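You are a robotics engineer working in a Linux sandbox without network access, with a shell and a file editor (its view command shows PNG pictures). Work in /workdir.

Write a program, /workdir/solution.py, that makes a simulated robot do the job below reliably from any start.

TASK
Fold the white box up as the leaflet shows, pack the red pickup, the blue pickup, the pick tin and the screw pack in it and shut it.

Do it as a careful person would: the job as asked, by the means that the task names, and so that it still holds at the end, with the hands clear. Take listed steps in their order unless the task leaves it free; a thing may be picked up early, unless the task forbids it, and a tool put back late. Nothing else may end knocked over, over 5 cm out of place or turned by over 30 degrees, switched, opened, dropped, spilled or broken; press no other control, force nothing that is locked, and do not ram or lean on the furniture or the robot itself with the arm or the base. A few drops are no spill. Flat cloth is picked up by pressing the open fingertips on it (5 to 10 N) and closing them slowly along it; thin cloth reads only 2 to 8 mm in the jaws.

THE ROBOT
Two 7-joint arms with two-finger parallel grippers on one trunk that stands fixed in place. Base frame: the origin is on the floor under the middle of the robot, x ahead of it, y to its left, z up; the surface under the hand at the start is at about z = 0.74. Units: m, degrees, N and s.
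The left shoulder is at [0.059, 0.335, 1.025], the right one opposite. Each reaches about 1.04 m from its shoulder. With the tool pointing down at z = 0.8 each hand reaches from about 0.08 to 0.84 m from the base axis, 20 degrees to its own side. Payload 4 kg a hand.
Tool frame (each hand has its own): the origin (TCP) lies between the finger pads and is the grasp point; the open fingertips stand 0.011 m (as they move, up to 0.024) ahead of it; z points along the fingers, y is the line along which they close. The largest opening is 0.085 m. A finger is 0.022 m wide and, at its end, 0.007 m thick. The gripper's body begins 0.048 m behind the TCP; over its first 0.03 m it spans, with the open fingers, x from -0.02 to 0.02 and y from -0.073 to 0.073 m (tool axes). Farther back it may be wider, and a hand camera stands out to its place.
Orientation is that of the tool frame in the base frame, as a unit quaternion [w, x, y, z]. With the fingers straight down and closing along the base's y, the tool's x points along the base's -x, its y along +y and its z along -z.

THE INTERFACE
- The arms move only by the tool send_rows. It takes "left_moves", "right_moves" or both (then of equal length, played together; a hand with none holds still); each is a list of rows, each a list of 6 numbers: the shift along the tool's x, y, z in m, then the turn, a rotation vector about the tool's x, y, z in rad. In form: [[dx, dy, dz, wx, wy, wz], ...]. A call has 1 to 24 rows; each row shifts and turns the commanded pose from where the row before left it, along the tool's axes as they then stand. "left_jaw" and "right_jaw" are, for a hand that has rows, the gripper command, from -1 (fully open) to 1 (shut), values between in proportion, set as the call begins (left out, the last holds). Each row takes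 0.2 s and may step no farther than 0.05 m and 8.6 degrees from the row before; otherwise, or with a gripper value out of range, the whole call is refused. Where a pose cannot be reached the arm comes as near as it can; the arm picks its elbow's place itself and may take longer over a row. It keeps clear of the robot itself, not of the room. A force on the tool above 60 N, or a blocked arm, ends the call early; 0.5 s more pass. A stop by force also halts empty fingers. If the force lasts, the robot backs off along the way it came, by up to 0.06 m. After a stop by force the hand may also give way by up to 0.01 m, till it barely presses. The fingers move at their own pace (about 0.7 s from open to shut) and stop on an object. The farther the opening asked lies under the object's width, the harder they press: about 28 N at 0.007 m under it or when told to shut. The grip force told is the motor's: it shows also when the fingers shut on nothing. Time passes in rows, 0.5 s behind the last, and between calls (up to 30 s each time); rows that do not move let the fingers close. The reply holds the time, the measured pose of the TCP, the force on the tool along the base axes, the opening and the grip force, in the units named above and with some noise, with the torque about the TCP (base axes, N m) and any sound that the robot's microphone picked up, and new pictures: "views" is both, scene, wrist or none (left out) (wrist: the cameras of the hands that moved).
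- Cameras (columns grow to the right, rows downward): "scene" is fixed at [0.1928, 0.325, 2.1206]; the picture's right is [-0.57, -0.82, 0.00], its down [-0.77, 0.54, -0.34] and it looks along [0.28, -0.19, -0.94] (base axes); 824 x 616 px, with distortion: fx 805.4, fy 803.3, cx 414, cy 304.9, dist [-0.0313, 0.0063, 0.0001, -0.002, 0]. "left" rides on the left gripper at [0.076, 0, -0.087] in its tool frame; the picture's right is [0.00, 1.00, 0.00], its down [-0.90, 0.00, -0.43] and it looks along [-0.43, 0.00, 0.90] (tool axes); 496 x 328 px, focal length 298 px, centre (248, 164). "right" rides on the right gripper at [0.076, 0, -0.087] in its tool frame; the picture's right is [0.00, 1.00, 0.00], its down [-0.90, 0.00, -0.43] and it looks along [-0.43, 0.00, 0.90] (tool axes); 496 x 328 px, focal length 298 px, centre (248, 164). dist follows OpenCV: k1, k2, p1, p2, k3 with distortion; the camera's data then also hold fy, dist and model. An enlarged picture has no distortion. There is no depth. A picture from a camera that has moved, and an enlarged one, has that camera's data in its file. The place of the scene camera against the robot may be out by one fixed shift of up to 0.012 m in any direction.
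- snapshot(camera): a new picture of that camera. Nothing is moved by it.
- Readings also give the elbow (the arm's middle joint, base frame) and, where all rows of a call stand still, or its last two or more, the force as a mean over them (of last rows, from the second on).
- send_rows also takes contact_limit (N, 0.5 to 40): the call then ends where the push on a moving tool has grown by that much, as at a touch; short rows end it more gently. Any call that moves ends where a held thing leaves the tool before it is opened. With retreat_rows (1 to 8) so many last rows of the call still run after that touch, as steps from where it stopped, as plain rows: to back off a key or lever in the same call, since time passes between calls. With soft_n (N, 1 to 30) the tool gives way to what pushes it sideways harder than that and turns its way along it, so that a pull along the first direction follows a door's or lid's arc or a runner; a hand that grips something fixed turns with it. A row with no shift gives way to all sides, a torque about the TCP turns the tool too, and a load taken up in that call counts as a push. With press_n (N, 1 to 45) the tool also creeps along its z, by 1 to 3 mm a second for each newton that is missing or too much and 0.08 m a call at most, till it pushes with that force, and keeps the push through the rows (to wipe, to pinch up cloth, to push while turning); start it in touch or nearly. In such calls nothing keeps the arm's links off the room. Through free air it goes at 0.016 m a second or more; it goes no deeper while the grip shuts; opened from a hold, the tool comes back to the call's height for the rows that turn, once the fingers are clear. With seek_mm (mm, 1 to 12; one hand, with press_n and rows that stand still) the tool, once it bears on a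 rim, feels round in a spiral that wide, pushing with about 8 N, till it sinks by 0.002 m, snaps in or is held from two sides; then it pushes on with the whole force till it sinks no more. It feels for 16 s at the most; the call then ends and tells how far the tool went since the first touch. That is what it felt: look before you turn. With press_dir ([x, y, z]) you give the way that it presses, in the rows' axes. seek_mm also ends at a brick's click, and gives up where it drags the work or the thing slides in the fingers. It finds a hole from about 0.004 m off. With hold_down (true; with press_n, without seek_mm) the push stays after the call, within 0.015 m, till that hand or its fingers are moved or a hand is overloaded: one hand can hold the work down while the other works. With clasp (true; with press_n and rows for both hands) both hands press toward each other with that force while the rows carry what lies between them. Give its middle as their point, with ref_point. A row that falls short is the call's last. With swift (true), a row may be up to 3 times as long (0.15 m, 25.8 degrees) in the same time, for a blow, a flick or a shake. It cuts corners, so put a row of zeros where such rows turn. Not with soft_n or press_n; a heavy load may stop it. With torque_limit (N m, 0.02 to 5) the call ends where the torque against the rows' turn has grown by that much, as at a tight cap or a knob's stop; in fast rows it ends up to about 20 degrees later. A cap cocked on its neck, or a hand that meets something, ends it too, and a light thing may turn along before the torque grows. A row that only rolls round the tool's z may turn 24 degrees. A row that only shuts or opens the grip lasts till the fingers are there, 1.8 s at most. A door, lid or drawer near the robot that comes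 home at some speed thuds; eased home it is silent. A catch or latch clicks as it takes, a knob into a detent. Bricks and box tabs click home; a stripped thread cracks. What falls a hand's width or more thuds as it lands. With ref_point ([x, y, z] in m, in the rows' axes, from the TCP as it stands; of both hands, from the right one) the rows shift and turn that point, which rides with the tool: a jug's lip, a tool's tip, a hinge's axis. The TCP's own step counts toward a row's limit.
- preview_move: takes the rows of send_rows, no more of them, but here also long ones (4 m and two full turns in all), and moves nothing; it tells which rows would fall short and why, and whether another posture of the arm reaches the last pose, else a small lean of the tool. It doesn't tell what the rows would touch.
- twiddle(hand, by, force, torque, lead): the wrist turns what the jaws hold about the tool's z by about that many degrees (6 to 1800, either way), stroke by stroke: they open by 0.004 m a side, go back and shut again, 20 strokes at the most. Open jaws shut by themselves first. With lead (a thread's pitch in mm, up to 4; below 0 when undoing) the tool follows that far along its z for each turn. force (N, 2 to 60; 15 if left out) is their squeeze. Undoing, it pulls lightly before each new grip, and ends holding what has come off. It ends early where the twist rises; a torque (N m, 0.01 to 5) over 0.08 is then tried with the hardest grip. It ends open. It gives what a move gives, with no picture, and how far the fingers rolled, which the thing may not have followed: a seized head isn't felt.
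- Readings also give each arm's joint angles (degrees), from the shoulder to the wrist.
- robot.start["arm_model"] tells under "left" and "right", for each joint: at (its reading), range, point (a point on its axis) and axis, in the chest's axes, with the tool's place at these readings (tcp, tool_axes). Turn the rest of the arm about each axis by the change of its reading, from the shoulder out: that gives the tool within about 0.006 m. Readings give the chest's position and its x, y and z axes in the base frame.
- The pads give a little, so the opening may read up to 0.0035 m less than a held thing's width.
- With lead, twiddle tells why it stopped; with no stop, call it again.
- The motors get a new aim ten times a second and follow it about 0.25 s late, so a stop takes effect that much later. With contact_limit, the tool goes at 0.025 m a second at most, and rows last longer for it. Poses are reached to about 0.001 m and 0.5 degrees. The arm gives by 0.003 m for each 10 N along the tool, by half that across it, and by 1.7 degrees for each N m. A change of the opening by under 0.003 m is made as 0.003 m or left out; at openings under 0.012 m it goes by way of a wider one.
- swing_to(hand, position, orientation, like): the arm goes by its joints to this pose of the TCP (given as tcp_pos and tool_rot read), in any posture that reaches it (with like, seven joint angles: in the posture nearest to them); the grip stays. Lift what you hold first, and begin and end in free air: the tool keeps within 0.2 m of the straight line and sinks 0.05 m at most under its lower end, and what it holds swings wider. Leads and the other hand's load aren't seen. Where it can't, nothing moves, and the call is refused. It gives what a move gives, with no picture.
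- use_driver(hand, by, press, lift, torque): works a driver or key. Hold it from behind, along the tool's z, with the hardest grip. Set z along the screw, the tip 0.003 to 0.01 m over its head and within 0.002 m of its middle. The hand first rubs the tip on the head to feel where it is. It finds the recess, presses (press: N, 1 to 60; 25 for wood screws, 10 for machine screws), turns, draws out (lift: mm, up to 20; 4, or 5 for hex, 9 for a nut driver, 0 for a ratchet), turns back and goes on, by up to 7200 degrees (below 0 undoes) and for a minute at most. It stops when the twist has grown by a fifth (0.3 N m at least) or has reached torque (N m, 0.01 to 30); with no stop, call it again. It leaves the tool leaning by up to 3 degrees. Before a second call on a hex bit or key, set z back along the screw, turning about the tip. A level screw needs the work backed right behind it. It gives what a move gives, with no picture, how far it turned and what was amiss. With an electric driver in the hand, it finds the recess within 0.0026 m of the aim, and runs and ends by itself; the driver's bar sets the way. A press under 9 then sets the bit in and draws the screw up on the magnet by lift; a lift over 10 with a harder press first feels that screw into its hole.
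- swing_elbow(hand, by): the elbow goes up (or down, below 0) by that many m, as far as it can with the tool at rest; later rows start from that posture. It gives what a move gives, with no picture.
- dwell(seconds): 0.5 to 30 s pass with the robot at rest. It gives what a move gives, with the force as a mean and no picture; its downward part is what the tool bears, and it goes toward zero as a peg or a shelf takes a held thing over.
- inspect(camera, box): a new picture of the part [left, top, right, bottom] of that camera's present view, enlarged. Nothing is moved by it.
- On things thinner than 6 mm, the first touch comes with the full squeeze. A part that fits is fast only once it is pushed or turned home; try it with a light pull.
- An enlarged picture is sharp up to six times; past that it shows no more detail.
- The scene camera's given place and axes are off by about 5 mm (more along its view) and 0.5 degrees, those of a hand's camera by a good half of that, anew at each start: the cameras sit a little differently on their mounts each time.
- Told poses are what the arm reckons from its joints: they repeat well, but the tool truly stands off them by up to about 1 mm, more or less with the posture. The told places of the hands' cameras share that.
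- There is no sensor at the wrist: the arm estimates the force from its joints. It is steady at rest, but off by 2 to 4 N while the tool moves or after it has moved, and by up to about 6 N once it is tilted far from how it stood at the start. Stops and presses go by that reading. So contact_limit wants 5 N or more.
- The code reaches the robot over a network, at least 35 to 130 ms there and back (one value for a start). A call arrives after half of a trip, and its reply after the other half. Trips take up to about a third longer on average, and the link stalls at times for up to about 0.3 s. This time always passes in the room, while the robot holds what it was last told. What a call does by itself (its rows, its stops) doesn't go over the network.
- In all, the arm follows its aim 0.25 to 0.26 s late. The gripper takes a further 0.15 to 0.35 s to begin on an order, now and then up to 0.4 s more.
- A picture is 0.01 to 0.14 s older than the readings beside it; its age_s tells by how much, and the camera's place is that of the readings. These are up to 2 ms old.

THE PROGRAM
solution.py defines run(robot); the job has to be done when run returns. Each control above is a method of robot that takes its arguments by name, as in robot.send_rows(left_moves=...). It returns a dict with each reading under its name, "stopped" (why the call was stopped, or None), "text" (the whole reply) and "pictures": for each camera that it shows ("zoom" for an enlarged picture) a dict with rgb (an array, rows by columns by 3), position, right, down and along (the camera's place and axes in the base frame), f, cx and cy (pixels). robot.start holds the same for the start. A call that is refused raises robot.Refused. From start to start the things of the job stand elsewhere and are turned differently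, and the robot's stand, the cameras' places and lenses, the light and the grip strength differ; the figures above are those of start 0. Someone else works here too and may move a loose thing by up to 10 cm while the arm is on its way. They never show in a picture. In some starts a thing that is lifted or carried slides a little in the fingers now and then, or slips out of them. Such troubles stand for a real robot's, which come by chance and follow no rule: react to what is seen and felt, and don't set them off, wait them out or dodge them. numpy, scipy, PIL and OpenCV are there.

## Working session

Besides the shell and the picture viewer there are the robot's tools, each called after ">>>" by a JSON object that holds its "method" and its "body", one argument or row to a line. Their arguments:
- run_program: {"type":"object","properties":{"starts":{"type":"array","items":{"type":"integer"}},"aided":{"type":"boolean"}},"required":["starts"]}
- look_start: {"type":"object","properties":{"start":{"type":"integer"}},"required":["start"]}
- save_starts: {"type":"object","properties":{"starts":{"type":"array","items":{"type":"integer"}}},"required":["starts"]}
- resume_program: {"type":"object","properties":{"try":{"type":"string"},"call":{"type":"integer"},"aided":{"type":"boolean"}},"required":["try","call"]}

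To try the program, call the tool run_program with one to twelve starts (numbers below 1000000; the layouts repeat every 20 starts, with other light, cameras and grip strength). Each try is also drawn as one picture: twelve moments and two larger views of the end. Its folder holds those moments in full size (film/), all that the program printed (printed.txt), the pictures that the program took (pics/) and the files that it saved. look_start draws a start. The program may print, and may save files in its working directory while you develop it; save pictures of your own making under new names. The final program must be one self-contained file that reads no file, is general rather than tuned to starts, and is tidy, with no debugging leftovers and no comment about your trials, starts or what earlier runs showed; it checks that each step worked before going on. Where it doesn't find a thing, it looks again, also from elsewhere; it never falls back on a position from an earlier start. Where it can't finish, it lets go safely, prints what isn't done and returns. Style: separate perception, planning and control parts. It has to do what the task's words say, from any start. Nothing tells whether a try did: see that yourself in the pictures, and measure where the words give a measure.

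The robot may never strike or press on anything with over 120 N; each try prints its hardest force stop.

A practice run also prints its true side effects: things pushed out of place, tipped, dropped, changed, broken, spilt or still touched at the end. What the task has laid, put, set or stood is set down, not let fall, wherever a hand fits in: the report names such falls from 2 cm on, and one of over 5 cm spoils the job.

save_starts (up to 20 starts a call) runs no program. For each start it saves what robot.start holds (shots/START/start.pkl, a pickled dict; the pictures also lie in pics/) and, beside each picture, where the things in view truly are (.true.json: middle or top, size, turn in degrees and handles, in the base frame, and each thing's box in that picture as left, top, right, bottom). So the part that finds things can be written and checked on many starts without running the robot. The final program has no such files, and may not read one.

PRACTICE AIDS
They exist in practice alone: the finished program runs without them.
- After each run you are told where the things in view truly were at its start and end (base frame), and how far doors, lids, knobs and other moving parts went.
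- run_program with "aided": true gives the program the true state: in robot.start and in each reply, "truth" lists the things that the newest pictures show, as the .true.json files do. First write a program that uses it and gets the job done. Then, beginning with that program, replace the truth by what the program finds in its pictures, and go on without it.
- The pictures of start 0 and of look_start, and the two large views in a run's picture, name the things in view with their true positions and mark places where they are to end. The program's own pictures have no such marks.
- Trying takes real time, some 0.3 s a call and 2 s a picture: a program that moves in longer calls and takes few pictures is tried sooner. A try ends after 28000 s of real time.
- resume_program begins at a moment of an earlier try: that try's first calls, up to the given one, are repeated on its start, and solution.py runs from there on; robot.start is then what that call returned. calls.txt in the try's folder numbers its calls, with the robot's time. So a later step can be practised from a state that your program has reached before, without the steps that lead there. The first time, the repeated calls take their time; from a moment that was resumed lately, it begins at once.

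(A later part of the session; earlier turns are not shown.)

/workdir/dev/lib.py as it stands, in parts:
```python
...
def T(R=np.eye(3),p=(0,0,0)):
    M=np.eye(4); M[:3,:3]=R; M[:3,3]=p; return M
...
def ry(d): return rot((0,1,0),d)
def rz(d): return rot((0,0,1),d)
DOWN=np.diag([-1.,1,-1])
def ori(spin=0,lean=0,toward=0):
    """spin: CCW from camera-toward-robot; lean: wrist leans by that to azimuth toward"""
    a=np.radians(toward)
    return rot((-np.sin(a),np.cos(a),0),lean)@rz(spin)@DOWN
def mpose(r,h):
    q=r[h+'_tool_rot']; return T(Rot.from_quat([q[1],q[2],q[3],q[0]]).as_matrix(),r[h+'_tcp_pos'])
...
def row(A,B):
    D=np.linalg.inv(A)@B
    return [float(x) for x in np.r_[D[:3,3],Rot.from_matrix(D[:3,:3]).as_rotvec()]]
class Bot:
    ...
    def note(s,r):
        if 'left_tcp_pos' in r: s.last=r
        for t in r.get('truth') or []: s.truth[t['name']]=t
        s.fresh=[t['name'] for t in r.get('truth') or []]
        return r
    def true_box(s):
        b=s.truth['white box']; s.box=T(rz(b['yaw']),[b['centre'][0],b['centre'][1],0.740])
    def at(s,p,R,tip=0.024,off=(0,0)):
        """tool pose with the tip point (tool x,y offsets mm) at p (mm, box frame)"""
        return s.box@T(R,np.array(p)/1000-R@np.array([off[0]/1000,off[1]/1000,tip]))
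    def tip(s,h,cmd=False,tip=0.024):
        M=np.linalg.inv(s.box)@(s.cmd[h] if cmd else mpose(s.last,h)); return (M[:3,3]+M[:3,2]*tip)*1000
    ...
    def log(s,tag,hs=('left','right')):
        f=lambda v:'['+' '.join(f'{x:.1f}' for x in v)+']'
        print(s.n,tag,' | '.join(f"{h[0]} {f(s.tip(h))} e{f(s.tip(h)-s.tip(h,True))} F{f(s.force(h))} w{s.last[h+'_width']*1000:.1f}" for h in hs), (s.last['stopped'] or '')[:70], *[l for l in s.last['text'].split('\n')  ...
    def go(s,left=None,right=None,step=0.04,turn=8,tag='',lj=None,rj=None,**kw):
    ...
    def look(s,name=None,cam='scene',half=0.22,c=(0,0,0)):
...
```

>>> {"method": "resume_program", "body": {
  "try": "004_start2",
  "call": 7,
  "aided": true
}}

```text
start 2: the program ran to its end; ended at 26 s after 12 calls; force stops 0; side effects: order box is still touched; picture: runs/006_start2/film.png
truly, at the start (base frame, m): white box middle [0.504, 0.146, 0.741], turned -2.0 degrees; red pickup middle [0.416, -0.113, 0.75], turned 70.0 degrees; white box inside top [0.504, 0.147, 0.743], turned -2.0 degrees; blue pickup middle [0.518, -0.115, 0.75], turned 83.0 degrees; pick tin middle [0.604, -0.086, 0.749], turned -160.0 degrees; screw pack middle [0.676, -0.196, 0.749], turned 71.0 degrees; cream dome knob middle [0.51, -0.275, 0.749], turned 90.0 degrees; white box back wall middle [0.508, 0.246, 0.741], turned to -0.0 degrees (shut 90.0, open 0.0); control pot middle [0.489, -0.341, 0.756], turned -82.0 degrees; cream dome knob middle [0.58, -0.275, 0.749], turned 90.0 degrees; white box left back ear middle [0.397, 0.25, 0.741], turned to 0.0 degrees (shut 90.0, open 0.0); control pot middle [0.559, -0.338, 0.756], turned -102.0 degrees; white box lid middle [0.512, 0.342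, 0.741], turned to 0.0 degrees (shut 90.0, open 0.0); white box left lid wing middle [0.412, 0.349, 0.741], turned to 0.0 degrees (shut 90.0, open 0.0); white box left side middle [0.393, 0.15, 0.741], turned to 0.0 degrees (shut 90.0, open 0.0); white box right back ear middle [0.618, 0.241, 0.741], turned to 0.0 degrees (shut 90.0, open 0.0)
truly, at the end (base frame, m): white box middle [0.506, 0.145, 0.741], turned -2.0 degrees; red pickup middle [0.416, -0.113, 0.75], turned 70.0 degrees; white box inside top [0.506, 0.147, 0.743], turned -2.0 degrees; blue pickup middle [0.518, -0.115, 0.75], turned 83.0 degrees; pick tin middle [0.604, -0.086, 0.749], turned -160.0 degrees; screw pack middle [0.676, -0.196, 0.749], turned 71.0 degrees; white box left side middle [0.396, 0.15, 0.742], turned to 0.3 degrees (shut 90.0, open 0.0); white box back wall middle [0.51, 0.246, 0.741], turned to 0.0 degrees (shut 90.0, open 0.0); white box left front ear middle [0.392, 0.047, 0.742], turned to 0.0 degrees (shut 90.0, open 0.0); white box right side middle [0.617, 0.141, 0.742], turned to 0.0 degrees (shut 90.0, open 0.0); white box right back ear middle [0.62, 0.242, 0.742], turned to 0.0 degrees (shut 90.0, open 0.0); white box left back ear middle [0.4, 0.25, 0.742], turned to 0.0 degrees (shut 90.0, open 0.0); white box front wall middle [0.503, 0.045, 0.742], turned to 0.0 degrees (shut 90.0, open 0.0); white box lid middle [0.514, 0.342, 0.741], turned to -0.0 degrees (shut 90.0, open 0.0); white box wall top middle [0.502, 0.017, 0.742], turned to -0.0 degrees (shut 90.0, open 0.0); white box right front ear middle [0.613, 0.039, 0.742], turned to 0.0 degrees (shut 90.0, open 0.0)
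truly, parts that move: white box back wall turns from 90 (shut) to 0 (open) degrees: -0 at the start, -0 to -0 on the way, 0 at the end; white box left back ear turns from 90 (shut) to 0 (open) degrees: 0 at the start, 0 to 0 on the way, 0 at the end; white box lid turns from 90 (shut) to 0 (open) degrees: 0 at the start, 0 to 0 on the way, -0 at the end; white box left lid wing turns from 90 (shut) to 0 (open) degrees: 0 at the start, 0 to 0 on the way, 0 at the end; white box left side turns from 90 (shut) to 0 (open) degrees: 0 at the start, 0 to 7.3 on the way, 0.3 at the end; white box right back ear turns from 90 (shut) to 0 (open) degrees: 0 at the start, 0 to 0 on the way, 0 at the end; white box left front ear turns from 90 (shut) to 0 (open) degrees: 0 at the start, 0 to 0 on the way, 0 at the end; white box right side turns from 90 (shut) to 0 (open) degrees: 0 at the start, 0 to 0 on the way, 0 at the end
1 dn r [-145.5 -10.1 1.3] e[-0.2 -0.1 0.7] F[0.6 -0.2 0.7] w0.0  left side=0
2 in r [-145.2 -10.0 1.1] e[-4.0 0.0 0.5] F[-4.1 -2.6 3.3] w0.0  left side=0
3 in r [-144.4 -10.0 1.1] e[-6.1 0.0 0.5] F[-6.7 -2.3 3.6] w0.0  left side=-0
4 a3 r [-143.2 -9.9 2.5] e[-5.0 0.1 -1.2] F[-5.2 -0.9 0.2] w0.0  left side=1
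5 a6 r [-142.8 -10.0 4.6] e[-4.8 0.0 -1.6] F[-5.3 0.0 -1.0] w0.0  left side=4
6 a10 r [-142.0 -10.2 7.3] e[-4.5 -0.2 -2.3] F[-5.2 0.2 -1.2] w0.0  left side=7
7 a15 r [-136.7 -10.0 13.4] e[-0.1 -0.0 -0.4] F[2.1 0.6 -0.2] w0.0  left side=0
8 a20 r [-135.8 -9.7 17.9] e[-0.5 0.3 0.0] F[1.0 -0.3 -0.3] w0.0  left side=0
9 a30 r [-132.3 -9.2 25.1] e[-0.6 0.8 -0.5] F[1.1 -0.1 -0.9] w0.0  left side=0
10 a45 r [-124.6 -9.2 35.9] e[-0.7 0.8 0.2] F[-0.1 0.6 -1.6] w0.0  left side=0
    {'left side': 0.3, 'back wall': 0.0, 'left front ear': 0.0, 'right side': 0.0, 'right back ear': 0.0, 'left back ear': 0.0, 'front wall': 0.0, 'lid': -0.0, 'wall top': -0.0, 'right front ear': 0.0} [([0.506, 0.145, 0.741], -2.0, 0)]
12 both l [2.6 20.4 4.1] e[2.3 0.1 -0.3] F[-0.5 -0.7 19.4] w0.0 | r [-124.6 -9.2 35.9] e[-0.7 0.8 0.2] F[-0.1 0.6 -1.6] w0.0  left side=0
```

```bash
cd /workdir; cat > dev/e1.py <<'E'
def run(robot):
    b=Bot(robot); b.true_box(); b.watch=['left side']
    RL=ori(0,35,45); RR=ori(0,0,-90)
    b.go(left=b.at((10,0,150),RL),right=b.at((-151,-10,150),RR),lj=1,rj=1,tag='over')
    b.go(left=b.at((10,0,15),RL),right=b.at((-151,-10,10),RR),tag='near')
    b.go(left=b.at((10,0,-5),RL),contact_limit=6,step=0.002,tag='touchL')
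    b.go(left=b.cmd['left'],press_n=35,hold_down=True,press_dir=list(RL.T@[0,0,-1]),tag='press')
    b.go(right=b.at((-151,-10,-5),RR),contact_limit=6,step=0.002,tag='touchR')
    z=b.tip('right')[2]
    b.go(right=b.at((-140,-10,z),RR),contact_limit=5,step=0.001,tag='edge')
    x=b.tip('right',True)[0]
    for d in (8,16):
        b.go(right=b.at((x+d,-10,z),RR),tag='in',step=0.003)
    x+=16
    for a in (3,6,10,15,20,30,45):
        b.go(right=b.at((x+49*(1-np.cos(np.radians(a))),-10,z+49*np.sin(np.radians(a))),RR),step=0.002,tag=f'a{a}')
    b.look('a')
    b.log('both')
E
./mk dev/e1.py
```

```text
(no output)
```

>>> {"method": "run_program", "body": {
  "starts": [2],
  "aided": true
}}

```text
start 2: the program ran to its end; ended at 23 s after 16 calls; force stops 0; side effects: order box is still touched; order box left side is still touched; picture: runs/007_start2/film.png
truly, at the start (base frame, m): white box middle [0.504, 0.146, 0.741], turned -2.0 degrees; red pickup middle [0.416, -0.113, 0.75], turned 70.0 degrees; white box inside top [0.504, 0.147, 0.743], turned -2.0 degrees; blue pickup middle [0.518, -0.115, 0.75], turned 83.0 degrees; pick tin middle [0.604, -0.086, 0.749], turned -160.0 degrees; screw pack middle [0.676, -0.196, 0.749], turned 71.0 degrees; cream dome knob middle [0.51, -0.275, 0.749], turned 90.0 degrees; white box back wall middle [0.508, 0.246, 0.741], turned to -0.0 degrees (shut 90.0, open 0.0); control pot middle [0.489, -0.341, 0.756], turned -82.0 degrees; cream dome knob middle [0.58, -0.275, 0.749], turned 90.0 degrees; white box left back ear middle [0.397, 0.25, 0.741], turned to 0.0 degrees (shut 90.0, open 0.0); control pot middle [0.559, -0.338, 0.756], turned -102.0 degrees; white box lid middle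 [0.512, 0.342, 0.741], turned to 0.0 degrees (shut 90.0, open 0.0); white box left lid wing middle [0.412, 0.349, 0.741], turned to 0.0 degrees (shut 90.0, open 0.0); white box left side middle [0.393, 0.15, 0.741], turned to 0.0 degrees (shut 90.0, open 0.0); white box right back ear middle [0.618, 0.241, 0.741], turned to 0.0 degrees (shut 90.0, open 0.0)
truly, at the end (base frame, m): white box middle [0.51, 0.145, 0.741], turned -3.0 degrees; red pickup middle [0.416, -0.113, 0.75], turned 70.0 degrees; white box inside top [0.511, 0.147, 0.743], turned -3.0 degrees; blue pickup middle [0.518, -0.115, 0.75], turned 83.0 degrees; pick tin middle [0.604, -0.086, 0.749], turned -160.0 degrees; screw pack middle [0.676, -0.196, 0.749], turned 71.0 degrees; white box left side middle [0.409, 0.15, 0.76], turned to 50.4 degrees (shut 90.0, open 0.0); white box right side middle [0.621, 0.14, 0.742], turned to 0.0 degrees (shut 90.0, open 0.0); white box back wall middle [0.515, 0.246, 0.741], turned to 0.0 degrees (shut 90.0, open 0.0); white box left front ear middle [0.404, 0.048, 0.76], turned to 0.0 degrees (shut 90.0, open 0.0); white box front wall middle [0.506, 0.045, 0.742], turned to 0.0 degrees (shut 90.0, open 0.0); white box left back ear middle [0.413, 0.25, 0.76], turned to 0.0 degrees (shut 90.0, open 0.0); white box right back ear middle [0.625, 0.24, 0.742], turned to 0.0 degrees (shut 90.0, open 0.0); white box wall top middle [0.505, 0.017, 0.742], turned to -0.0 degrees (shut 90.0, open 0.0); white box right front ear middle [0.616, 0.038, 0.742], turned to 0.0 degrees (shut 90.0, open 0.0); white box inner wall middle [0.503, -0.01, 0.742], turned to -0.0 degrees (shut 90.0, open 0.0)
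truly, parts that move: white box back wall turns from 90 (shut) to 0 (open) degrees: -0 at the start, -0 to -0 on the way, 0 at the end; white box left back ear turns from 90 (shut) to 0 (open) degrees: 0 at the start, 0 to 0 on the way, 0 at the end; white box lid turns from 90 (shut) to 0 (open) degrees: 0 at the start, 0 to 0 on the way, 0 at the end; white box left lid wing turns from 90 (shut) to 0 (open) degrees: 0 at the start, 0 to 0 on the way, 0 at the end; white box left side turns from 90 (shut) to 0 (open) degrees: 0 at the start, 0 to 50.4 on the way, 50.4 at the end; white box right back ear turns from 90 (shut) to 0 (open) degrees: 0 at the start, 0 to 0 on the way, 0 at the end; white box right side turns from 90 (shut) to 0 (open) degrees: 0 at the start, 0 to 0 on the way, 0 at the end; white box left front ear turns from 90 (shut) to 0 (open) degrees: -0 at the start, -0 to -0 on the way, 0 at the end
1 over l [9.7 -0.2 149.6] e[-0.3 -0.2 -0.4] F[0.2 -1.1 1.2] w0.0 | r [-151.5 -9.4 149.6] e[-0.5 0.6 -0.4] F[-0.7 0.1 -0.8] w0.0  left side=0
2 near l [9.7 -0.5 15.1] e[-0.3 -0.5 0.1] F[0.8 -1.5 1.0] w0.0 | r [-151.1 -10.2 9.6] e[-0.1 -0.2 -0.4] F[-0.8 -0.4 -0.6] w0.0  left side=0
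3 touchL l [10.3 -0.2 8.7] e[0.3 -0.2 0.0] F[-0.9 0.1 3.1] w0.0 stopped in row 6 (left hand): the force on the tool changed by as much left side=0
4 press l [10.2 -0.2 7.4] e[0.0 -0.1 0.1] F[-2.9 0.6 12.5] w0.0  left side=0
5 touchR r [-151.9 -9.8 0.2] e[-0.9 0.2 0.0] F[0.6 -1.3 0.0] w0.0 stopped in row 8 (right hand): the force on the tool changed by as muc left side=0
6 edge r [-145.0 -10.0 0.3] e[-0.2 -0.0 0.1] F[-1.2 -1.7 -0.2] w0.0 stopped in row 11 (right hand): the force on the tool changed by as mu left side=0
7 in r [-142.3 -10.0 0.4] e[-5.6 0.0 0.2] F[-7.9 -2.1 0.4] w0.0  left side=-0
8 in r [-140.0 -9.3 0.7] e[-11.3 0.7 0.5] F[-14.5 -3.3 4.8] w0.0  left side=-0
9 a3 r [-139.5 -9.3 0.8] e[-10.8 0.7 -2.0] F[-12.3 -1.9 0.3] w0.0  left side=0
10 a6 r [-139.2 -9.4 2.7] e[-10.8 0.6 -2.6] F[-12.4 -2.3 -0.7] w0.0  left side=3
11 a10 r [-138.7 -9.6 6.9] e[-10.7 0.4 -1.8] F[-13.2 -2.3 -1.5] w0.0  left side=8
12 a15 r [-137.7 -9.3 10.6] e[-10.6 0.7 -2.3] F[-13.5 -2.7 -1.5] w0.0  left side=12
13 a20 r [-137.0 -9.6 14.4] e[-11.2 0.4 -2.6] F[-13.3 -3.0 0.0] w0.0  left side=17
14 a30 r [-132.9 -9.4 23.6] e[-10.7 0.6 -1.1] F[-12.7 -3.9 1.9] w0.0  left side=29
15 a45 r [-121.9 -9.5 37.4] e[-7.5 0.5 2.6] F[-8.9 -3.2 5.8] w0.0  left side=50
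    {'left side': 50.3, 'right side': 0.0, 'back wall': 0.0, 'left front ear': 0.0, 'front wall': 0.0, 'left back ear': 0.0, 'right back ear': 0.0, 'wall top': -0.0, 'right front ear': 0.0, 'inner wall': -0.0} [([0.51, 0.145, 0.741], -3.0, 0)]
16 both l [16.9 -0.1 6.8] e[6.7 -0.1 -0.5] F[0.7 2.6 34.1] w0.0 | r [-121.9 -9.5 37.4] e[-7.5 0.5 2.6] F[-8.9 -3.2 5.8] w0.0  left side=50
```

```bash
cd /workdir; python3 - <<'E'
s=open('dev/lib.py').read()
s=s.replace("""e{f(s.tip(h)-s.tip(h,True))} F""","""e{f(s.tip(h)-s.tip(h,True))} {np.degrees(np.linalg.norm(row(s.cmd[h],mpose(s.last,h))[3:])):.1f}d F""")
open('dev/lib.py','w').write(s)
E
cat > dev/e1.py <<'E'
def run(robot):
    b=Bot(robot); b.true_box(); b.watch=['left side']
    RR=ori(0,0,-90)
    b.cmd['right']=b.at(b.tip('right')+[7.5,0,-2.6],RR)
    def P(a,r=36):
        a=np.radians(a); return b.at((-86.5-r*np.cos(a)-1.5*np.sin(a)-11,-10,1.5+r*np.sin(a)-1.5*np.cos(a)),RR)
    b.go(right=b.at((-150,-10,25),RR),tag='rel',step=0.005)
    for A in (90,110,130,150):
        b.go(right=[P(a) for a in range(90,A+1,10)],step=0.008,tag=f'to{A}')
        b.go(right=[P(a) for a in range(A,89,-10)]+[b.at((-145,-10,36),RR)],step=0.008,tag=f'rel')
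        b.note(robot.dwell(seconds=10)); b.log('10s',['right'])
    b.look('a')
E
./mk dev/e1.py
```

```text
(no output)
```

>>> {"method": "resume_program", "body": {
  "try": "007_start2",
  "call": 16,
  "aided": true
}}

```text
start 2: the program ran to its end; ended at 87 s after 15 calls; force stops 0; side effects: order box is still touched; picture: runs/008_start2/film.png
truly, at the start (base frame, m): white box middle [0.504, 0.146, 0.741], turned -2.0 degrees; red pickup middle [0.416, -0.113, 0.75], turned 70.0 degrees; white box inside top [0.504, 0.147, 0.743], turned -2.0 degrees; blue pickup middle [0.518, -0.115, 0.75], turned 83.0 degrees; pick tin middle [0.604, -0.086, 0.749], turned -160.0 degrees; screw pack middle [0.676, -0.196, 0.749], turned 71.0 degrees; cream dome knob middle [0.51, -0.275, 0.749], turned 90.0 degrees; white box back wall middle [0.508, 0.246, 0.741], turned to -0.0 degrees (shut 90.0, open 0.0); control pot middle [0.489, -0.341, 0.756], turned -82.0 degrees; cream dome knob middle [0.58, -0.275, 0.749], turned 90.0 degrees; white box left back ear middle [0.397, 0.25, 0.741], turned to 0.0 degrees (shut 90.0, open 0.0); control pot middle [0.559, -0.338, 0.756], turned -102.0 degrees; white box lid middle [0.512, 0.342, 0.741], turned to 0.0 degrees (shut 90.0, open 0.0); white box left lid wing middle [0.412, 0.349, 0.741], turned to 0.0 degrees (shut 90.0, open 0.0); white box left side middle [0.393, 0.15, 0.741], turned to 0.0 degrees (shut 90.0, open 0.0); white box right back ear middle [0.618, 0.241, 0.741], turned to 0.0 degrees (shut 90.0, open 0.0)
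truly, at the end (base frame, m): white box middle [0.51, 0.145, 0.741], turned -3.0 degrees; red pickup middle [0.416, -0.113, 0.75], turned 70.0 degrees; white box inside top [0.51, 0.147, 0.743], turned -3.0 degrees; blue pickup middle [0.518, -0.115, 0.75], turned 83.0 degrees; pick tin middle [0.604, -0.086, 0.749], turned -160.0 degrees; screw pack middle [0.676, -0.196, 0.749], turned 71.0 degrees; white box left side middle [0.402, 0.15, 0.75], turned to 21.8 degrees (shut 90.0, open 0.0); white box right side middle [0.621, 0.14, 0.742], turned to 0.0 degrees (shut 90.0, open 0.0); white box back wall middle [0.515, 0.245, 0.741], turned to 0.0 degrees (shut 90.0, open 0.0); white box left front ear middle [0.397, 0.048, 0.75], turned to 0.0 degrees (shut 90.0, open 0.0); white box front wall middle [0.506, 0.044, 0.742], turned to 0.0 degrees (shut 90.0, open 0.0); white box left back ear middle [0.406, 0.25, 0.75], turned to 0.0 degrees (shut 90.0, open 0.0); white box right back ear middle [0.625, 0.24, 0.742], turned to 0.0 degrees (shut 90.0, open 0.0); white box wall top middle [0.504, 0.017, 0.742], turned to -0.0 degrees (shut 90.0, open 0.0); white box right front ear middle [0.616, 0.037, 0.742], turned to 0.0 degrees (shut 90.0, open 0.0); white box inner wall middle [0.503, -0.01, 0.742], turned to -0.0 degrees (shut 90.0, open 0.0)
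truly, parts that move: white box back wall turns from 90 (shut) to 0 (open) degrees: -0 at the start, -0 to -0 on the way, 0 at the end; white box left back ear turns from 90 (shut) to 0 (open) degrees: 0 at the start, 0 to 0 on the way, 0 at the end; white box lid turns from 90 (shut) to 0 (open) degrees: 0 at the start, 0 to 0 on the way, 0 at the end; white box left lid wing turns from 90 (shut) to 0 (open) degrees: 0 at the start, 0 to 0 on the way, 0 at the end; white box left side turns from 90 (shut) to 0 (open) degrees: 0 at the start, 0 to 50.3 on the way, 21.8 at the end; white box right back ear turns from 90 (shut) to 0 (open) degrees: 0 at the start, 0 to 0 on the way, 0 at the end; white box right side turns from 90 (shut) to 0 (open) degrees: 0 at the start, 0 to 0 on the way, 0 at the end; white box left front ear turns from 90 (shut) to 0 (open) degrees: -0 at the start, -0 to -0 on the way, 0 at the end
1 rel r [-150.5 -11.1 24.6] e[-0.5 -1.1 -0.4] 0.9d F[0.9 -0.8 -0.4] w0.0  left side=22
2 to90 r [-99.5 -10.7 36.8] e[-0.5 -0.7 -0.7] 1.0d F[-0.5 -0.2 -1.1] w0.0  left side=22
3 rel r [-145.6 -11.4 36.2] e[-0.6 -1.4 0.2] 0.9d F[-0.1 -0.5 -0.3] w0.0  left side=22
3 10s r [-145.5 -11.4 35.8] e[-0.5 -1.4 -0.2] 0.9d F[0.0 -0.5 -0.5] w0.0  left side=22
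4 to110 r [-86.8 -10.9 35.4] e[-0.2 -0.9 -0.4] 1.0d F[-1.5 0.5 -0.6] w0.0  left side=22
5 rel r [-145.4 -11.1 36.2] e[-0.4 -1.1 0.2] 1.1d F[2.1 0.1 -1.4] w0.0  left side=22
5 10s r [-145.9 -11.3 36.1] e[-0.9 -1.3 0.1] 1.1d F[1.8 -0.1 -1.7] w0.0  left side=22
6 to130 r [-75.9 -9.9 29.3] e[-0.4 0.1 -0.7] 1.0d F[0.1 -0.8 -0.4] w0.0  left side=22
7 rel r [-145.4 -11.6 35.7] e[-0.4 -1.6 -0.3] 1.1d F[1.2 -1.9 -0.2] w0.0  left side=22
7 10s r [-145.5 -11.3 35.7] e[-0.5 -1.3 -0.3] 1.1d F[1.1 -1.9 -0.4] w0.0  left side=22
8 to150 r [-67.6 -9.9 19.9] e[-0.5 0.1 -0.9] 1.1d F[-0.6 0.1 -0.2] w0.0  left side=22
9 rel r [-146.0 -11.5 35.7] e[-1.0 -1.5 -0.3] 1.1d F[0.1 0.7 -1.3] w0.0  left side=22
9 10s r [-145.7 -11.4 35.7] e[-0.7 -1.4 -0.3] 1.1d F[0.3 0.5 -1.4] w0.0  left side=22
    {'left side': 21.8, 'right side': 0.0, 'back wall': 0.0, 'left front ear': 0.0, 'front wall': 0.0, 'left back ear': 0.0, 'right back ear': 0.0, 'wall top': -0.0, 'right front ear': 0.0, 'inner wall': -0.0} [([0.51, 0.145, 0.741], -3.0, 0)]
```

```bash
cd /workdir; cat > dev/e1.py <<'E'
def run(robot):
    b=Bot(robot); b.true_box(); b.watch=['left side']
    RR=ori(0,0,-90)
    b.cmd['right']=b.at(b.tip('right')+[7.5,0,-2.6],RR)
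    def P(a,r=36):
        if a<90:
            a=np.radians(a); return b.at((-86.5-49*np.cos(a)-1.5*np.sin(a)-11,-10,1.5+49*np.sin(a)-13),RR)
        a=np.radians(a); return b.at((-86.5-r*np.cos(a)-1.5*np.sin(a)-11,-10,1.5+r*np.sin(a)-1.5*np.cos(a)),RR)
    for A in (70,90,110,130,150):
        a0=int(b.truth['white box left side']['now'])
        b.go(right=[P(a) for a in range(a0,A,10)]+[P(A)],step=0.008,tag=f'to{A}')
        b.go(right=[P(a) for a in range(A,29,-10)],step=0.008,tag=f'rel')
        b.note(robot.dwell(seconds=10)); b.log('10s',['right'])
    b.look('a')
E
./mk dev/e1.py
```

```text
(no output)
```

>>> {"method": "resume_program", "body": {
  "try": "007_start2",
  "call": 16,
  "aided": true
}}

```text
start 2: the program ran to its end; ended at 110 s after 17 calls; force stops 0; side effects: order box is still touched; picture: runs/009_start2/film.png
truly, at the start (base frame, m): white box middle [0.504, 0.146, 0.741], turned -2.0 degrees; red pickup middle [0.416, -0.113, 0.75], turned 70.0 degrees; white box inside top [0.504, 0.147, 0.743], turned -2.0 degrees; blue pickup middle [0.518, -0.115, 0.75], turned 83.0 degrees; pick tin middle [0.604, -0.086, 0.749], turned -160.0 degrees; screw pack middle [0.676, -0.196, 0.749], turned 71.0 degrees; cream dome knob middle [0.51, -0.275, 0.749], turned 90.0 degrees; white box back wall middle [0.508, 0.246, 0.741], turned to -0.0 degrees (shut 90.0, open 0.0); control pot middle [0.489, -0.341, 0.756], turned -82.0 degrees; cream dome knob middle [0.58, -0.275, 0.749], turned 90.0 degrees; white box left back ear middle [0.397, 0.25, 0.741], turned to 0.0 degrees (shut 90.0, open 0.0); control pot middle [0.559, -0.338, 0.756], turned -102.0 degrees; white box lid middle [0.512, 0.342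, 0.741], turned to 0.0 degrees (shut 90.0, open 0.0); white box left lid wing middle [0.412, 0.349, 0.741], turned to 0.0 degrees (shut 90.0, open 0.0); white box left side middle [0.393, 0.15, 0.741], turned to 0.0 degrees (shut 90.0, open 0.0); white box right back ear middle [0.618, 0.241, 0.741], turned to 0.0 degrees (shut 90.0, open 0.0)
truly, at the end (base frame, m): white box middle [0.511, 0.145, 0.741], turned -3.0 degrees; red pickup middle [0.416, -0.113, 0.75], turned 70.0 degrees; white box inside top [0.511, 0.146, 0.743], turned -3.0 degrees; blue pickup middle [0.518, -0.115, 0.75], turned 83.0 degrees; pick tin middle [0.604, -0.086, 0.749], turned -160.0 degrees; screw pack middle [0.676, -0.196, 0.749], turned 71.0 degrees; white box left side middle [0.417, 0.149, 0.765], turned to 72.3 degrees (shut 90.0, open 0.0); white box right side middle [0.621, 0.139, 0.742], turned to 0.0 degrees (shut 90.0, open 0.0); white box back wall middle [0.516, 0.245, 0.741], turned to 0.0 degrees (shut 90.0, open 0.0); white box left front ear middle [0.412, 0.047, 0.764], turned to -0.8 degrees (shut 90.0, open 0.0); white box front wall middle [0.506, 0.044, 0.742], turned to 0.0 degrees (shut 90.0, open 0.0); white box left back ear middle [0.422, 0.249, 0.764], turned to -0.8 degrees (shut 90.0, open 0.0); white box wall top middle [0.504, 0.017, 0.742], turned to -0.0 degrees (shut 90.0, open 0.0); white box right front ear middle [0.616, 0.037, 0.742], turned to 0.0 degrees (shut 90.0, open 0.0); white box inner wall middle [0.503, -0.01, 0.742], turned to -0.0 degrees (shut 90.0, open 0.0); white box lid middle [0.52, 0.341, 0.741], turned to -0.0 degrees (shut 90.0, open 0.0)
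truly, parts that move: white box back wall turns from 90 (shut) to 0 (open) degrees: -0 at the start, -0 to -0 on the way, 0 at the end; white box left back ear turns from 90 (shut) to 0 (open) degrees: 0 at the start, -8.8 to 0 on the way, -0.8 at the end; white box lid turns from 90 (shut) to 0 (open) degrees: 0 at the start, 0 to 0 on the way, -0 at the end; white box left lid wing turns from 90 (shut) to 0 (open) degrees: 0 at the start, 0 to 0 on the way, 0 at the end; white box left side turns from 90 (shut) to 0 (open) degrees: 0 at the start, 0 to 139.8 on the way, 72.3 at the end; white box right back ear turns from 90 (shut) to 0 (open) degrees: 0 at the start, 0 to 0 on the way, 0 at the end; white box right side turns from 90 (shut) to 0 (open) degrees: 0 at the start, 0 to 0 on the way, 0 at the end; white box left front ear turns from 90 (shut) to 0 (open) degrees: 0 at the start, -8.8 to 0 on the way, -0.8 at the end
1 to70 r [-124.7 -10.5 39.8] e[-9.0 -0.5 5.3] 1.6d F[-13.0 -8.1 11.6] w0.0  left side=55
2 rel r [-142.6 -10.3 13.2] e[-1.9 -0.3 0.2] 1.1d F[-4.0 -0.8 1.7] w0.0  left side=16
2 10s r [-142.5 -10.4 13.2] e[-1.9 -0.4 0.2] 1.1d F[-3.7 -1.0 1.9] w0.0  left side=16
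3 to90 r [-100.7 -9.4 38.3] e[-1.7 0.6 0.8] 1.1d F[-4.7 1.0 0.1] w0.0  left side=87
4 rel r [-140.9 -11.0 12.3] e[-0.2 -1.0 -0.7] 1.1d F[1.7 -1.7 -0.4] w0.0  left side=42
4 10s r [-140.7 -11.0 12.5] e[0.0 -1.0 -0.5] 1.1d F[1.6 -1.6 0.0] w0.0  left side=42
5 to110 r [-88.0 -9.8 37.0] e[-1.4 0.2 1.2] 1.1d F[-3.8 -0.3 3.3] w0.0  left side=106
6 rel r [-140.5 -10.9 12.4] e[0.2 -0.9 -0.6] 0.9d F[1.4 0.5 -1.1] w0.0  left side=52
6 10s r [-140.2 -10.9 12.8] e[0.5 -0.9 -0.2] 0.9d F[1.2 0.6 -1.1] w0.0  left side=52
7 to130 r [-75.7 -10.4 30.8] e[-0.1 -0.4 0.8] 1.0d F[-3.8 -0.1 1.5] w0.0  left side=127
8 rel r [-140.3 -11.2 12.7] e[0.4 -1.2 -0.3] 1.1d F[2.4 -0.2 -0.4] w0.0  left side=64
8 10s r [-140.1 -11.0 13.0] e[0.6 -1.0 0.0] 1.1d F[2.6 -0.2 -0.2] w0.0  left side=64
9 to150 r [-69.5 -9.8 25.8] e[-2.5 0.2 5.0] 1.1d F[-7.2 -5.7 9.4] w0.0  left side=140
10 rel r [-140.7 -11.0 13.1] e[0.0 -1.0 0.1] 1.1d F[-0.8 -1.0 -1.5] w0.0  left side=72
10 10s r [-140.4 -10.9 13.4] e[0.3 -0.9 0.4] 1.1d F[-1.3 -0.8 -1.5] w0.0  left side=72
    {'left side': 72.3, 'right side': 0.0, 'back wall': 0.0, 'left front ear': -0.8, 'front wall': 0.0, 'left back ear': -0.8, 'wall top': -0.0, 'right front ear': 0.0, 'inner wall': -0.0, 'lid': -0.0} [([0.511, 0.145, 0.741], -3.0, 0)]
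```

```bash
cd /workdir
cat > dev/e1.py <<'E'
def run(robot):
    b=Bot(robot); b.true_box(); b.watch=['left side','left front ear']
    RR=ori(0,0,-90)
    b.cmd['right']=b.at(b.tip('right'),RR)
    def P(a,r=36):
        if a<90:
            a=np.radians(a); return b.at((-86.5-49*np.cos(a)-1.5*np.sin(a)-11,-10,1.5+49*np.sin(a)-13),RR)
        a=np.radians(a); return b.at((-86.5-r*np.cos(a)-1.5*np.sin(a)-11,-10,1.5+r*np.sin(a)-1.5*np.cos(a)),RR)
    for A,t in ((140,25),(140,0),(140,0),(160,0),(175,0)):
        b.go(right=[P(a) for a in range(60,A,10)]+[P(A)],step=0.008,tag=f'to{A}')
        if t: b.note(robot.dwell(seconds=t)); b.log('dw',['right'])
        b.go(right=[P(a) for a in range(A,59,-10)],step=0.008,tag=f'rel')
    b.look('a')
E
./mk dev/e1.py; grep -n "" runs/009_start2/calls.txt | tail -3
```

```text
31:31 109.5 s dwell
32:32 109.6 s snapshot
33:33 109.7 s inspect
```

>>> {"method": "resume_program", "body": {
  "try": "009_start2",
  "call": 28,
  "aided": true
}}

```text
start 2: the program ran to its end; ended at 149 s after 13 calls; force stops 0; side effects: order box is still touched; picture: runs/010_start2/film.png
truly, at the start (base frame, m): white box middle [0.504, 0.146, 0.741], turned -2.0 degrees; red pickup middle [0.416, -0.113, 0.75], turned 70.0 degrees; white box inside top [0.504, 0.147, 0.743], turned -2.0 degrees; blue pickup middle [0.518, -0.115, 0.75], turned 83.0 degrees; pick tin middle [0.604, -0.086, 0.749], turned -160.0 degrees; screw pack middle [0.676, -0.196, 0.749], turned 71.0 degrees; cream dome knob middle [0.51, -0.275, 0.749], turned 90.0 degrees; white box back wall middle [0.508, 0.246, 0.741], turned to -0.0 degrees (shut 90.0, open 0.0); control pot middle [0.489, -0.341, 0.756], turned -82.0 degrees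; cream dome knob middle [0.58, -0.275, 0.749], turned 90.0 degrees; white box left back ear middle [0.397, 0.25, 0.741], turned to 0.0 degrees (shut 90.0, open 0.0); control pot middle [0.559, -0.338, 0.756], turned -102.0 degrees; white box lid middle [0.512, 0.342, 0.741], turned to 0.0 degrees (shut 90.0, open 0.0); white box left lid wing middle [0.412, 0.349, 0.741], turned to 0.0 degrees (shut 90.0, open 0.0); white box left side middle [0.393, 0.15, 0.741], turned to 0.0 degrees (shut 90.0, open 0.0); white box right back ear middle [0.618, 0.241, 0.741], turned to 0.0 degrees (shut 90.0, open 0.0)
truly, at the end (base frame, m): white box middle [0.511, 0.145, 0.741], turned -3.0 degrees; red pickup middle [0.416, -0.113, 0.75], turned 70.0 degrees; white box inside top [0.511, 0.146, 0.743], turned -3.0 degrees; blue pickup middle [0.518, -0.115, 0.75], turned 83.0 degrees; pick tin middle [0.604, -0.086, 0.749], turned -160.0 degrees; screw pack middle [0.676, -0.196, 0.749], turned 71.0 degrees; white box left side middle [0.423, 0.149, 0.766], turned to 87.1 degrees (shut 90.0, open 0.0); white box right side middle [0.621, 0.139, 0.742], turned to 0.0 degrees (shut 90.0, open 0.0); white box back wall middle [0.516, 0.245, 0.741], turned to 0.0 degrees (shut 90.0, open 0.0); white box left front ear middle [0.402, 0.052, 0.765], turned to -33.4 degrees (shut 90.0, open 0.0); white box left back ear middle [0.413, 0.245, 0.765], turned to -33.5 degrees (shut 90.0, open 0.0); white box front wall middle [0.506, 0.044, 0.742], turned to 0.0 degrees (shut 90.0, open 0.0); white box wall top middle [0.504, 0.017, 0.742], turned to -0.0 degrees (shut 90.0, open 0.0); white box right front ear middle [0.616, 0.037, 0.742], turned to 0.0 degrees (shut 90.0, open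 0.0); white box inner wall middle [0.503, -0.01, 0.742], turned to -0.0 degrees (shut 90.0, open 0.0); white box lid middle [0.521, 0.341, 0.742], turned to -0.0 degrees (shut 90.0, open 0.0)
truly, parts that move: white box back wall turns from 90 (shut) to 0 (open) degrees: -0 at the start, -0 to -0 on the way, 0 at the end; white box left back ear turns from 90 (shut) to 0 (open) degrees: 0 at the start, -39.4 to 0 on the way, -33.5 at the end; white box lid turns from 90 (shut) to 0 (open) degrees: 0 at the start, 0 to 0 on the way, -0 at the end; white box left lid wing turns from 90 (shut) to 0 (open) degrees: 0 at the start, 0 to 0 on the way, 0 at the end; white box left side turns from 90 (shut) to 0 (open) degrees: 0 at the start, 0 to 150.9 on the way, 87.1 at the end; white box right back ear turns from 90 (shut) to 0 (open) degrees: 0 at the start, 0 to 0 on the way, 0 at the end; white box right side turns from 90 (shut) to 0 (open) degrees: 0 at the start, 0 to 0 on the way, 0 at the end; white box left front ear turns from 90 (shut) to 0 (open) degrees: 0 at the start, -39.4 to 0 on the way, -33.4 at the end
1 to140 r [-72.6 -8.6 27.9] e[-1.8 1.4 2.1] 1.0d F[-4.6 -3.1 4.6] w0.0  left side=135 left front ear=-1
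1 dw r [-72.1 -8.6 27.5] e[-1.3 1.4 1.7] 1.1d F[-4.3 -2.9 3.8] w0.0  left side=136 left front ear=-4
2 rel r [-123.9 -9.1 31.3] e[-0.6 0.9 0.4] 1.1d F[1.1 0.1 -1.1] w0.0  left side=81 left front ear=-1
3 to140 r [-72.8 -8.0 27.6] e[-1.9 2.0 1.8] 1.1d F[-4.3 -2.2 4.7] w0.0  left side=136 left front ear=-2
4 rel r [-124.0 -9.2 31.1] e[-0.7 0.8 0.2] 1.1d F[-0.1 0.6 -2.0] w0.0  left side=81 left front ear=-1
5 to140 r [-72.9 -8.3 27.5] e[-2.0 1.7 1.7] 1.1d F[-4.6 -1.7 2.7] w0.0  left side=136 left front ear=-2
6 rel r [-123.7 -9.0 30.7] e[-0.4 1.0 -0.2] 1.1d F[1.8 -0.9 -0.3] w0.0  left side=81 left front ear=-1
7 to160 r [-69.0 -8.3 24.0] e[-4.8 1.7 8.8] 1.1d F[-10.7 -7.0 16.1] w0.0  left side=144 left front ear=-17
8 rel r [-123.7 -9.3 31.5] e[-0.4 0.7 0.6] 1.1d F[-0.1 -0.2 -0.3] w0.0  left side=83 left front ear=-9
9 to175 r [-66.6 -8.5 19.6] e[-4.8 1.5 13.5] 1.0d F[-13.3 -12.3 25.6] w0.0  left side=151 left front ear=-39
10 rel r [-120.2 -9.3 32.7] e[-0.7 0.7 -0.2] 0.9d F[-0.3 0.3 -2.7] w0.0  left side=87 left front ear=-33
    {'left side': 87.1, 'right side': 0.0, 'back wall': 0.0, 'left front ear': -33.4, 'left back ear': -33.5, 'front wall': 0.0, 'wall top': -0.0, 'right front ear': 0.0, 'inner wall': -0.0, 'lid': -0.0} [([0.511, 0.145, 0.741], -3.0, 0)]
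```

```bash
cd /workdir; ls runs
cat > dev/e1.py <<'E'
def run(robot):
    b=Bot(robot); b.true_box(); b.watch=['left side']; b.verbose=False
    RR=ori(0,0,-90)
    b.cmd['right']=b.at(b.tip('right'),RR)
    def P(a,r=36):
        if a<90:
            a=np.radians(a); return b.at((-86.5-49*np.cos(a)-1.5*np.sin(a)-11,-10,1.5+49*np.sin(a)-13),RR)
        a=np.radians(a); return b.at((-86.5-r*np.cos(a)-1.5*np.sin(a)-11,-10,1.5+r*np.sin(a)-1.5*np.cos(a)),RR)
    now=lambda:b.truth['white box left side']['now']
    for A,t in ((139,[]),(139,[2]),(139,[5]),(139,[10]),(139,[30]),(139,[30,30]),(139,[30]*4)):
        b.go(right=[P(a) for a in range(60,A,10)]+[P(A)],step=0.02,tag=f'to{A}')
        for d in t: b.note(robot.dwell(seconds=d))
        m=now()
        b.go(right=[P(a) for a in range(A,59,-10)],step=0.02,tag=f'rel')
        print(sum(t),m,now())
    for i in range(2):
        b.note(robot.dwell(seconds=30)); print(now())
E
./mk dev/e1.py
```

```text
002_start2
003_start2
004_start2
005_start2
006_start2
007_start2
008_start2
009_start2
010_start2
```

>>> {"method": "resume_program", "body": {
  "try": "009_start2",
  "call": 28,
  "aided": true
}}

```text
start 2: the program ran to its end; ended at 417 s after 26 calls; force stops 0; side effects: order box is still touched; picture: runs/011_start2/film.png
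truly, at the start (base frame, m): white box middle [0.504, 0.146, 0.741], turned -2.0 degrees; red pickup middle [0.416, -0.113, 0.75], turned 70.0 degrees; white box inside top [0.504, 0.147, 0.743], turned -2.0 degrees; blue pickup middle [0.518, -0.115, 0.75], turned 83.0 degrees; pick tin middle [0.604, -0.086, 0.749], turned -160.0 degrees; screw pack middle [0.676, -0.196, 0.749], turned 71.0 degrees; cream dome knob middle [0.51, -0.275, 0.749], turned 90.0 degrees; white box back wall middle [0.508, 0.246, 0.741], turned to -0.0 degrees (shut 90.0, open 0.0); control pot middle [0.489, -0.341, 0.756], turned -82.0 degrees; cream dome knob middle [0.58, -0.275, 0.749], turned 90.0 degrees; white box left back ear middle [0.397, 0.25, 0.741], turned to 0.0 degrees (shut 90.0, open 0.0); control pot middle [0.559, -0.338, 0.756], turned -102.0 degrees; white box lid middle [0.512, 0.342, 0.741], turned to 0.0 degrees (shut 90.0, open 0.0); white box left lid wing middle [0.412, 0.349, 0.741], turned to 0.0 degrees (shut 90.0, open 0.0); white box left side middle [0.393, 0.15, 0.741], turned to 0.0 degrees (shut 90.0, open 0.0); white box right back ear middle [0.618, 0.241, 0.741], turned to 0.0 degrees (shut 90.0, open 0.0)
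truly, at the end (base frame, m): white box middle [0.511, 0.144, 0.741], turned -3.0 degrees; red pickup middle [0.416, -0.113, 0.75], turned 70.0 degrees; white box inside top [0.512, 0.146, 0.743], turned -3.0 degrees; blue pickup middle [0.518, -0.115, 0.75], turned 83.0 degrees; pick tin middle [0.604, -0.086, 0.749], turned -160.0 degrees; screw pack middle [0.676, -0.196, 0.749], turned 71.0 degrees; white box left side middle [0.421, 0.149, 0.765], turned to 81.2 degrees (shut 90.0, open 0.0); white box right side middle [0.622, 0.138, 0.742], turned to 0.0 degrees (shut 90.0, open 0.0); white box back wall middle [0.517, 0.245, 0.741], turned to 0.0 degrees (shut 90.0, open 0.0); white box left front ear middle [0.415, 0.046, 0.765], turned to -1.1 degrees (shut 90.0, open 0.0); white box left back ear middle [0.426, 0.249, 0.765], turned to -1.1 degrees (shut 90.0, open 0.0); white box front wall middle [0.506, 0.043, 0.741], turned to -0.0 degrees (shut 90.0, open 0.0); white box wall top middle [0.505, 0.016, 0.742], turned to -0.0 degrees (shut 90.0, open 0.0); white box right front ear middle [0.616, 0.036, 0.742], turned to -0.0 degrees (shut 90.0, open 0.0); white box inner wall middle [0.503, -0.011, 0.742], turned to 0.0 degrees (shut 90.0, open 0.0); white box lid middle [0.522, 0.34, 0.741], turned to -0.0 degrees (shut 90.0, open 0.0)
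truly, parts that move: white box back wall turns from 90 (shut) to 0 (open) degrees: -0 at the start, -0 to -0 on the way, 0 at the end; white box left back ear turns from 90 (shut) to 0 (open) degrees: 0 at the start, -3.9 to 0 on the way, -1.1 at the end; white box lid turns from 90 (shut) to 0 (open) degrees: 0 at the start, 0 to 0 on the way, -0 at the end; white box left lid wing turns from 90 (shut) to 0 (open) degrees: 0 at the start, 0 to 0 on the way, 0 at the end; white box left side turns from 90 (shut) to 0 (open) degrees: 0 at the start, 0 to 136.4 on the way, 81.2 at the end; white box right back ear turns from 90 (shut) to 0 (open) degrees: 0 at the start, 0 to 0 on the way, 0 at the end; white box right side turns from 90 (shut) to 0 (open) degrees: 0 at the start, 0 to 0 on the way, 0 at the end; white box left front ear turns from 90 (shut) to 0 (open) degrees: 0 at the start, -4 to 0 on the way, -1.1 at the end
0 135.3 69.9
2 136.4 77.7
5 135.9 80.4
10 136.3 81.1
30 136.4 81.2
60 136.1 81.2
120 136.2 81.2
81.2
81.2
```

```bash
cd /workdir
cat > dev/e1.py <<'E'
def run(robot):
    b=Bot(robot); b.true_box(); b.verbose=False
    out={}
    def cam(p,spin): # camera looking straight down from p
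        R=rz(spin)@ry(25.5)@DOWN
        return b.box@T(R,np.array(p)/1000-R@[0.076,0,-0.087])
    for i,p in enumerate([(0,-60,400),(0,180,400)]):
        b.go(left=cam(p,0),lj=-1,rj=1)
        r=robot.inspect(camera='left',box=[0,0,496,328]); out[i]=r['pictures']['zoom']; print(out[i]['along'],out[i]['rgb'].shape)
    # look at the right gripper from the left camera
    b.go(left=b.at((0,150,250),ori(0,0,0)))
    for i,sp in enumerate((0,-90)):
        b.go(right=b.at((0,-120,120),ori(sp)))
        p=b.look(f'g{i}',c=(0,-120,200),half=0.2); out[f'g{i}']=(p,mpose(b.last,'right'))
    pickle.dump((out,b.box),open('z.pkl','wb'))
E
./mk dev/e1.py
```

```text
(no output)
```

>>> {"method": "run_program", "body": {
  "starts": [2],
  "aided": true
}}

```text
start 2: the program ran to its end; ended at 10 s after 9 calls; force stops 0; side effects: none; picture: runs/012_start2/film.png
truly, at the start (base frame, m): white box middle [0.504, 0.146, 0.741], turned -2.0 degrees; red pickup middle [0.416, -0.113, 0.75], turned 70.0 degrees; white box inside top [0.504, 0.147, 0.743], turned -2.0 degrees; blue pickup middle [0.518, -0.115, 0.75], turned 83.0 degrees; pick tin middle [0.604, -0.086, 0.749], turned -160.0 degrees; screw pack middle [0.676, -0.196, 0.749], turned 71.0 degrees; cream dome knob middle [0.51, -0.275, 0.749], turned 90.0 degrees; white box back wall middle [0.508, 0.246, 0.741], turned to -0.0 degrees (shut 90.0, open 0.0); control pot middle [0.489, -0.341, 0.756], turned -82.0 degrees; cream dome knob middle [0.58, -0.275, 0.749], turned 90.0 degrees; white box left back ear middle [0.397, 0.25, 0.741], turned to 0.0 degrees (shut 90.0, open 0.0); control pot middle [0.559, -0.338, 0.756], turned -102.0 degrees; white box lid middle [0.512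, 0.342, 0.741], turned to 0.0 degrees (shut 90.0, open 0.0); white box left lid wing middle [0.412, 0.349, 0.741], turned to 0.0 degrees (shut 90.0, open 0.0); white box left side middle [0.393, 0.15, 0.741], turned to 0.0 degrees (shut 90.0, open 0.0); white box right back ear middle [0.618, 0.241, 0.741], turned to 0.0 degrees (shut 90.0, open 0.0)
truly, at the end (base frame, m): white box middle [0.504, 0.146, 0.741], turned -2.0 degrees; red pickup middle [0.416, -0.113, 0.75], turned 70.0 degrees; white box inside top [0.504, 0.147, 0.743], turned -2.0 degrees; blue pickup middle [0.518, -0.115, 0.75], turned 83.0 degrees; pick tin middle [0.604, -0.086, 0.749], turned -160.0 degrees; screw pack middle [0.676, -0.196, 0.749], turned 71.0 degrees; white box inner wall middle [0.497, -0.009, 0.741], turned to 0.0 degrees (shut 90.0, open 0.0); white box wall top middle [0.498, 0.018, 0.741], turned to -0.0 degrees (shut 90.0, open 0.0); white box front wall middle [0.499, 0.045, 0.741], turned to -0.0 degrees (shut 90.0, open 0.0); white box left front ear middle [0.389, 0.048, 0.741], turned to -0.0 degrees (shut 90.0, open 0.0); white box right front ear middle [0.61, 0.039, 0.741], turned to -0.0 degrees (shut 90.0, open 0.0); white box left side middle [0.393, 0.15, 0.741], turned to 0.0 degrees (shut 90.0, open 0.0); white box right side middle [0.614, 0.141, 0.741], turned to 0.0 degrees (shut 90.0, open 0.0); cream dome knob middle [0.51, -0.275, 0.749], turned 90.0 degrees; cream dome knob middle [0.58, -0.275, 0.749], turned 90.0 degrees; white box back wall middle [0.508, 0.246, 0.741], turned to -0.0 degrees (shut 90.0, open 0.0)
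truly, parts that move: white box back wall turns from 90 (shut) to 0 (open) degrees: -0 at the start, -0 to -0 on the way, -0 at the end; white box left back ear turns from 90 (shut) to 0 (open) degrees: 0 at the start, 0 to 0 on the way, 0 at the end; white box lid turns from 90 (shut) to 0 (open) degrees: 0 at the start, 0 to 0 on the way, 0 at the end; white box left lid wing turns from 90 (shut) to 0 (open) degrees: 0 at the start, 0 to 0 on the way, 0 at the end; white box left side turns from 90 (shut) to 0 (open) degrees: 0 at the start, 0 to 0 on the way, 0 at the end; white box right back ear turns from 90 (shut) to 0 (open) degrees: 0 at the start, 0 to 0 on the way, 0 at the end; white box front wall turns from 90 (shut) to 0 (open) degrees: -0 at the start, -0 to -0 on the way, -0 at the end; white box wall top turns from 90 (shut) to 0 (open) degrees: -0 at the start, -0 to -0 on the way, -0 at the end
[ 0.0285 -0.0141 -0.9995] (328, 496, 3)
[ 0.029  -0.0144 -0.9995] (328, 496, 3)
    {'inner wall': 0.0, 'wall top': -0.0, 'front wall': -0.0, 'right front ear': -0.0, 'left front ear': -0.0, 'right side': 0.0, 'left side': 0.0, 'back wall': -0.0} [([0.504, 0.146, 0.741], -2.0, 0)]
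    {'inner wall': 0.0, 'wall top': -0.0, 'front wall': -0.0, 'left front ear': -0.0, 'right front ear': -0.0, 'left side': 0.0, 'right side': 0.0, 'back wall': -0.0} [([0.504, 0.146, 0.741], -2.0, 0)]
```

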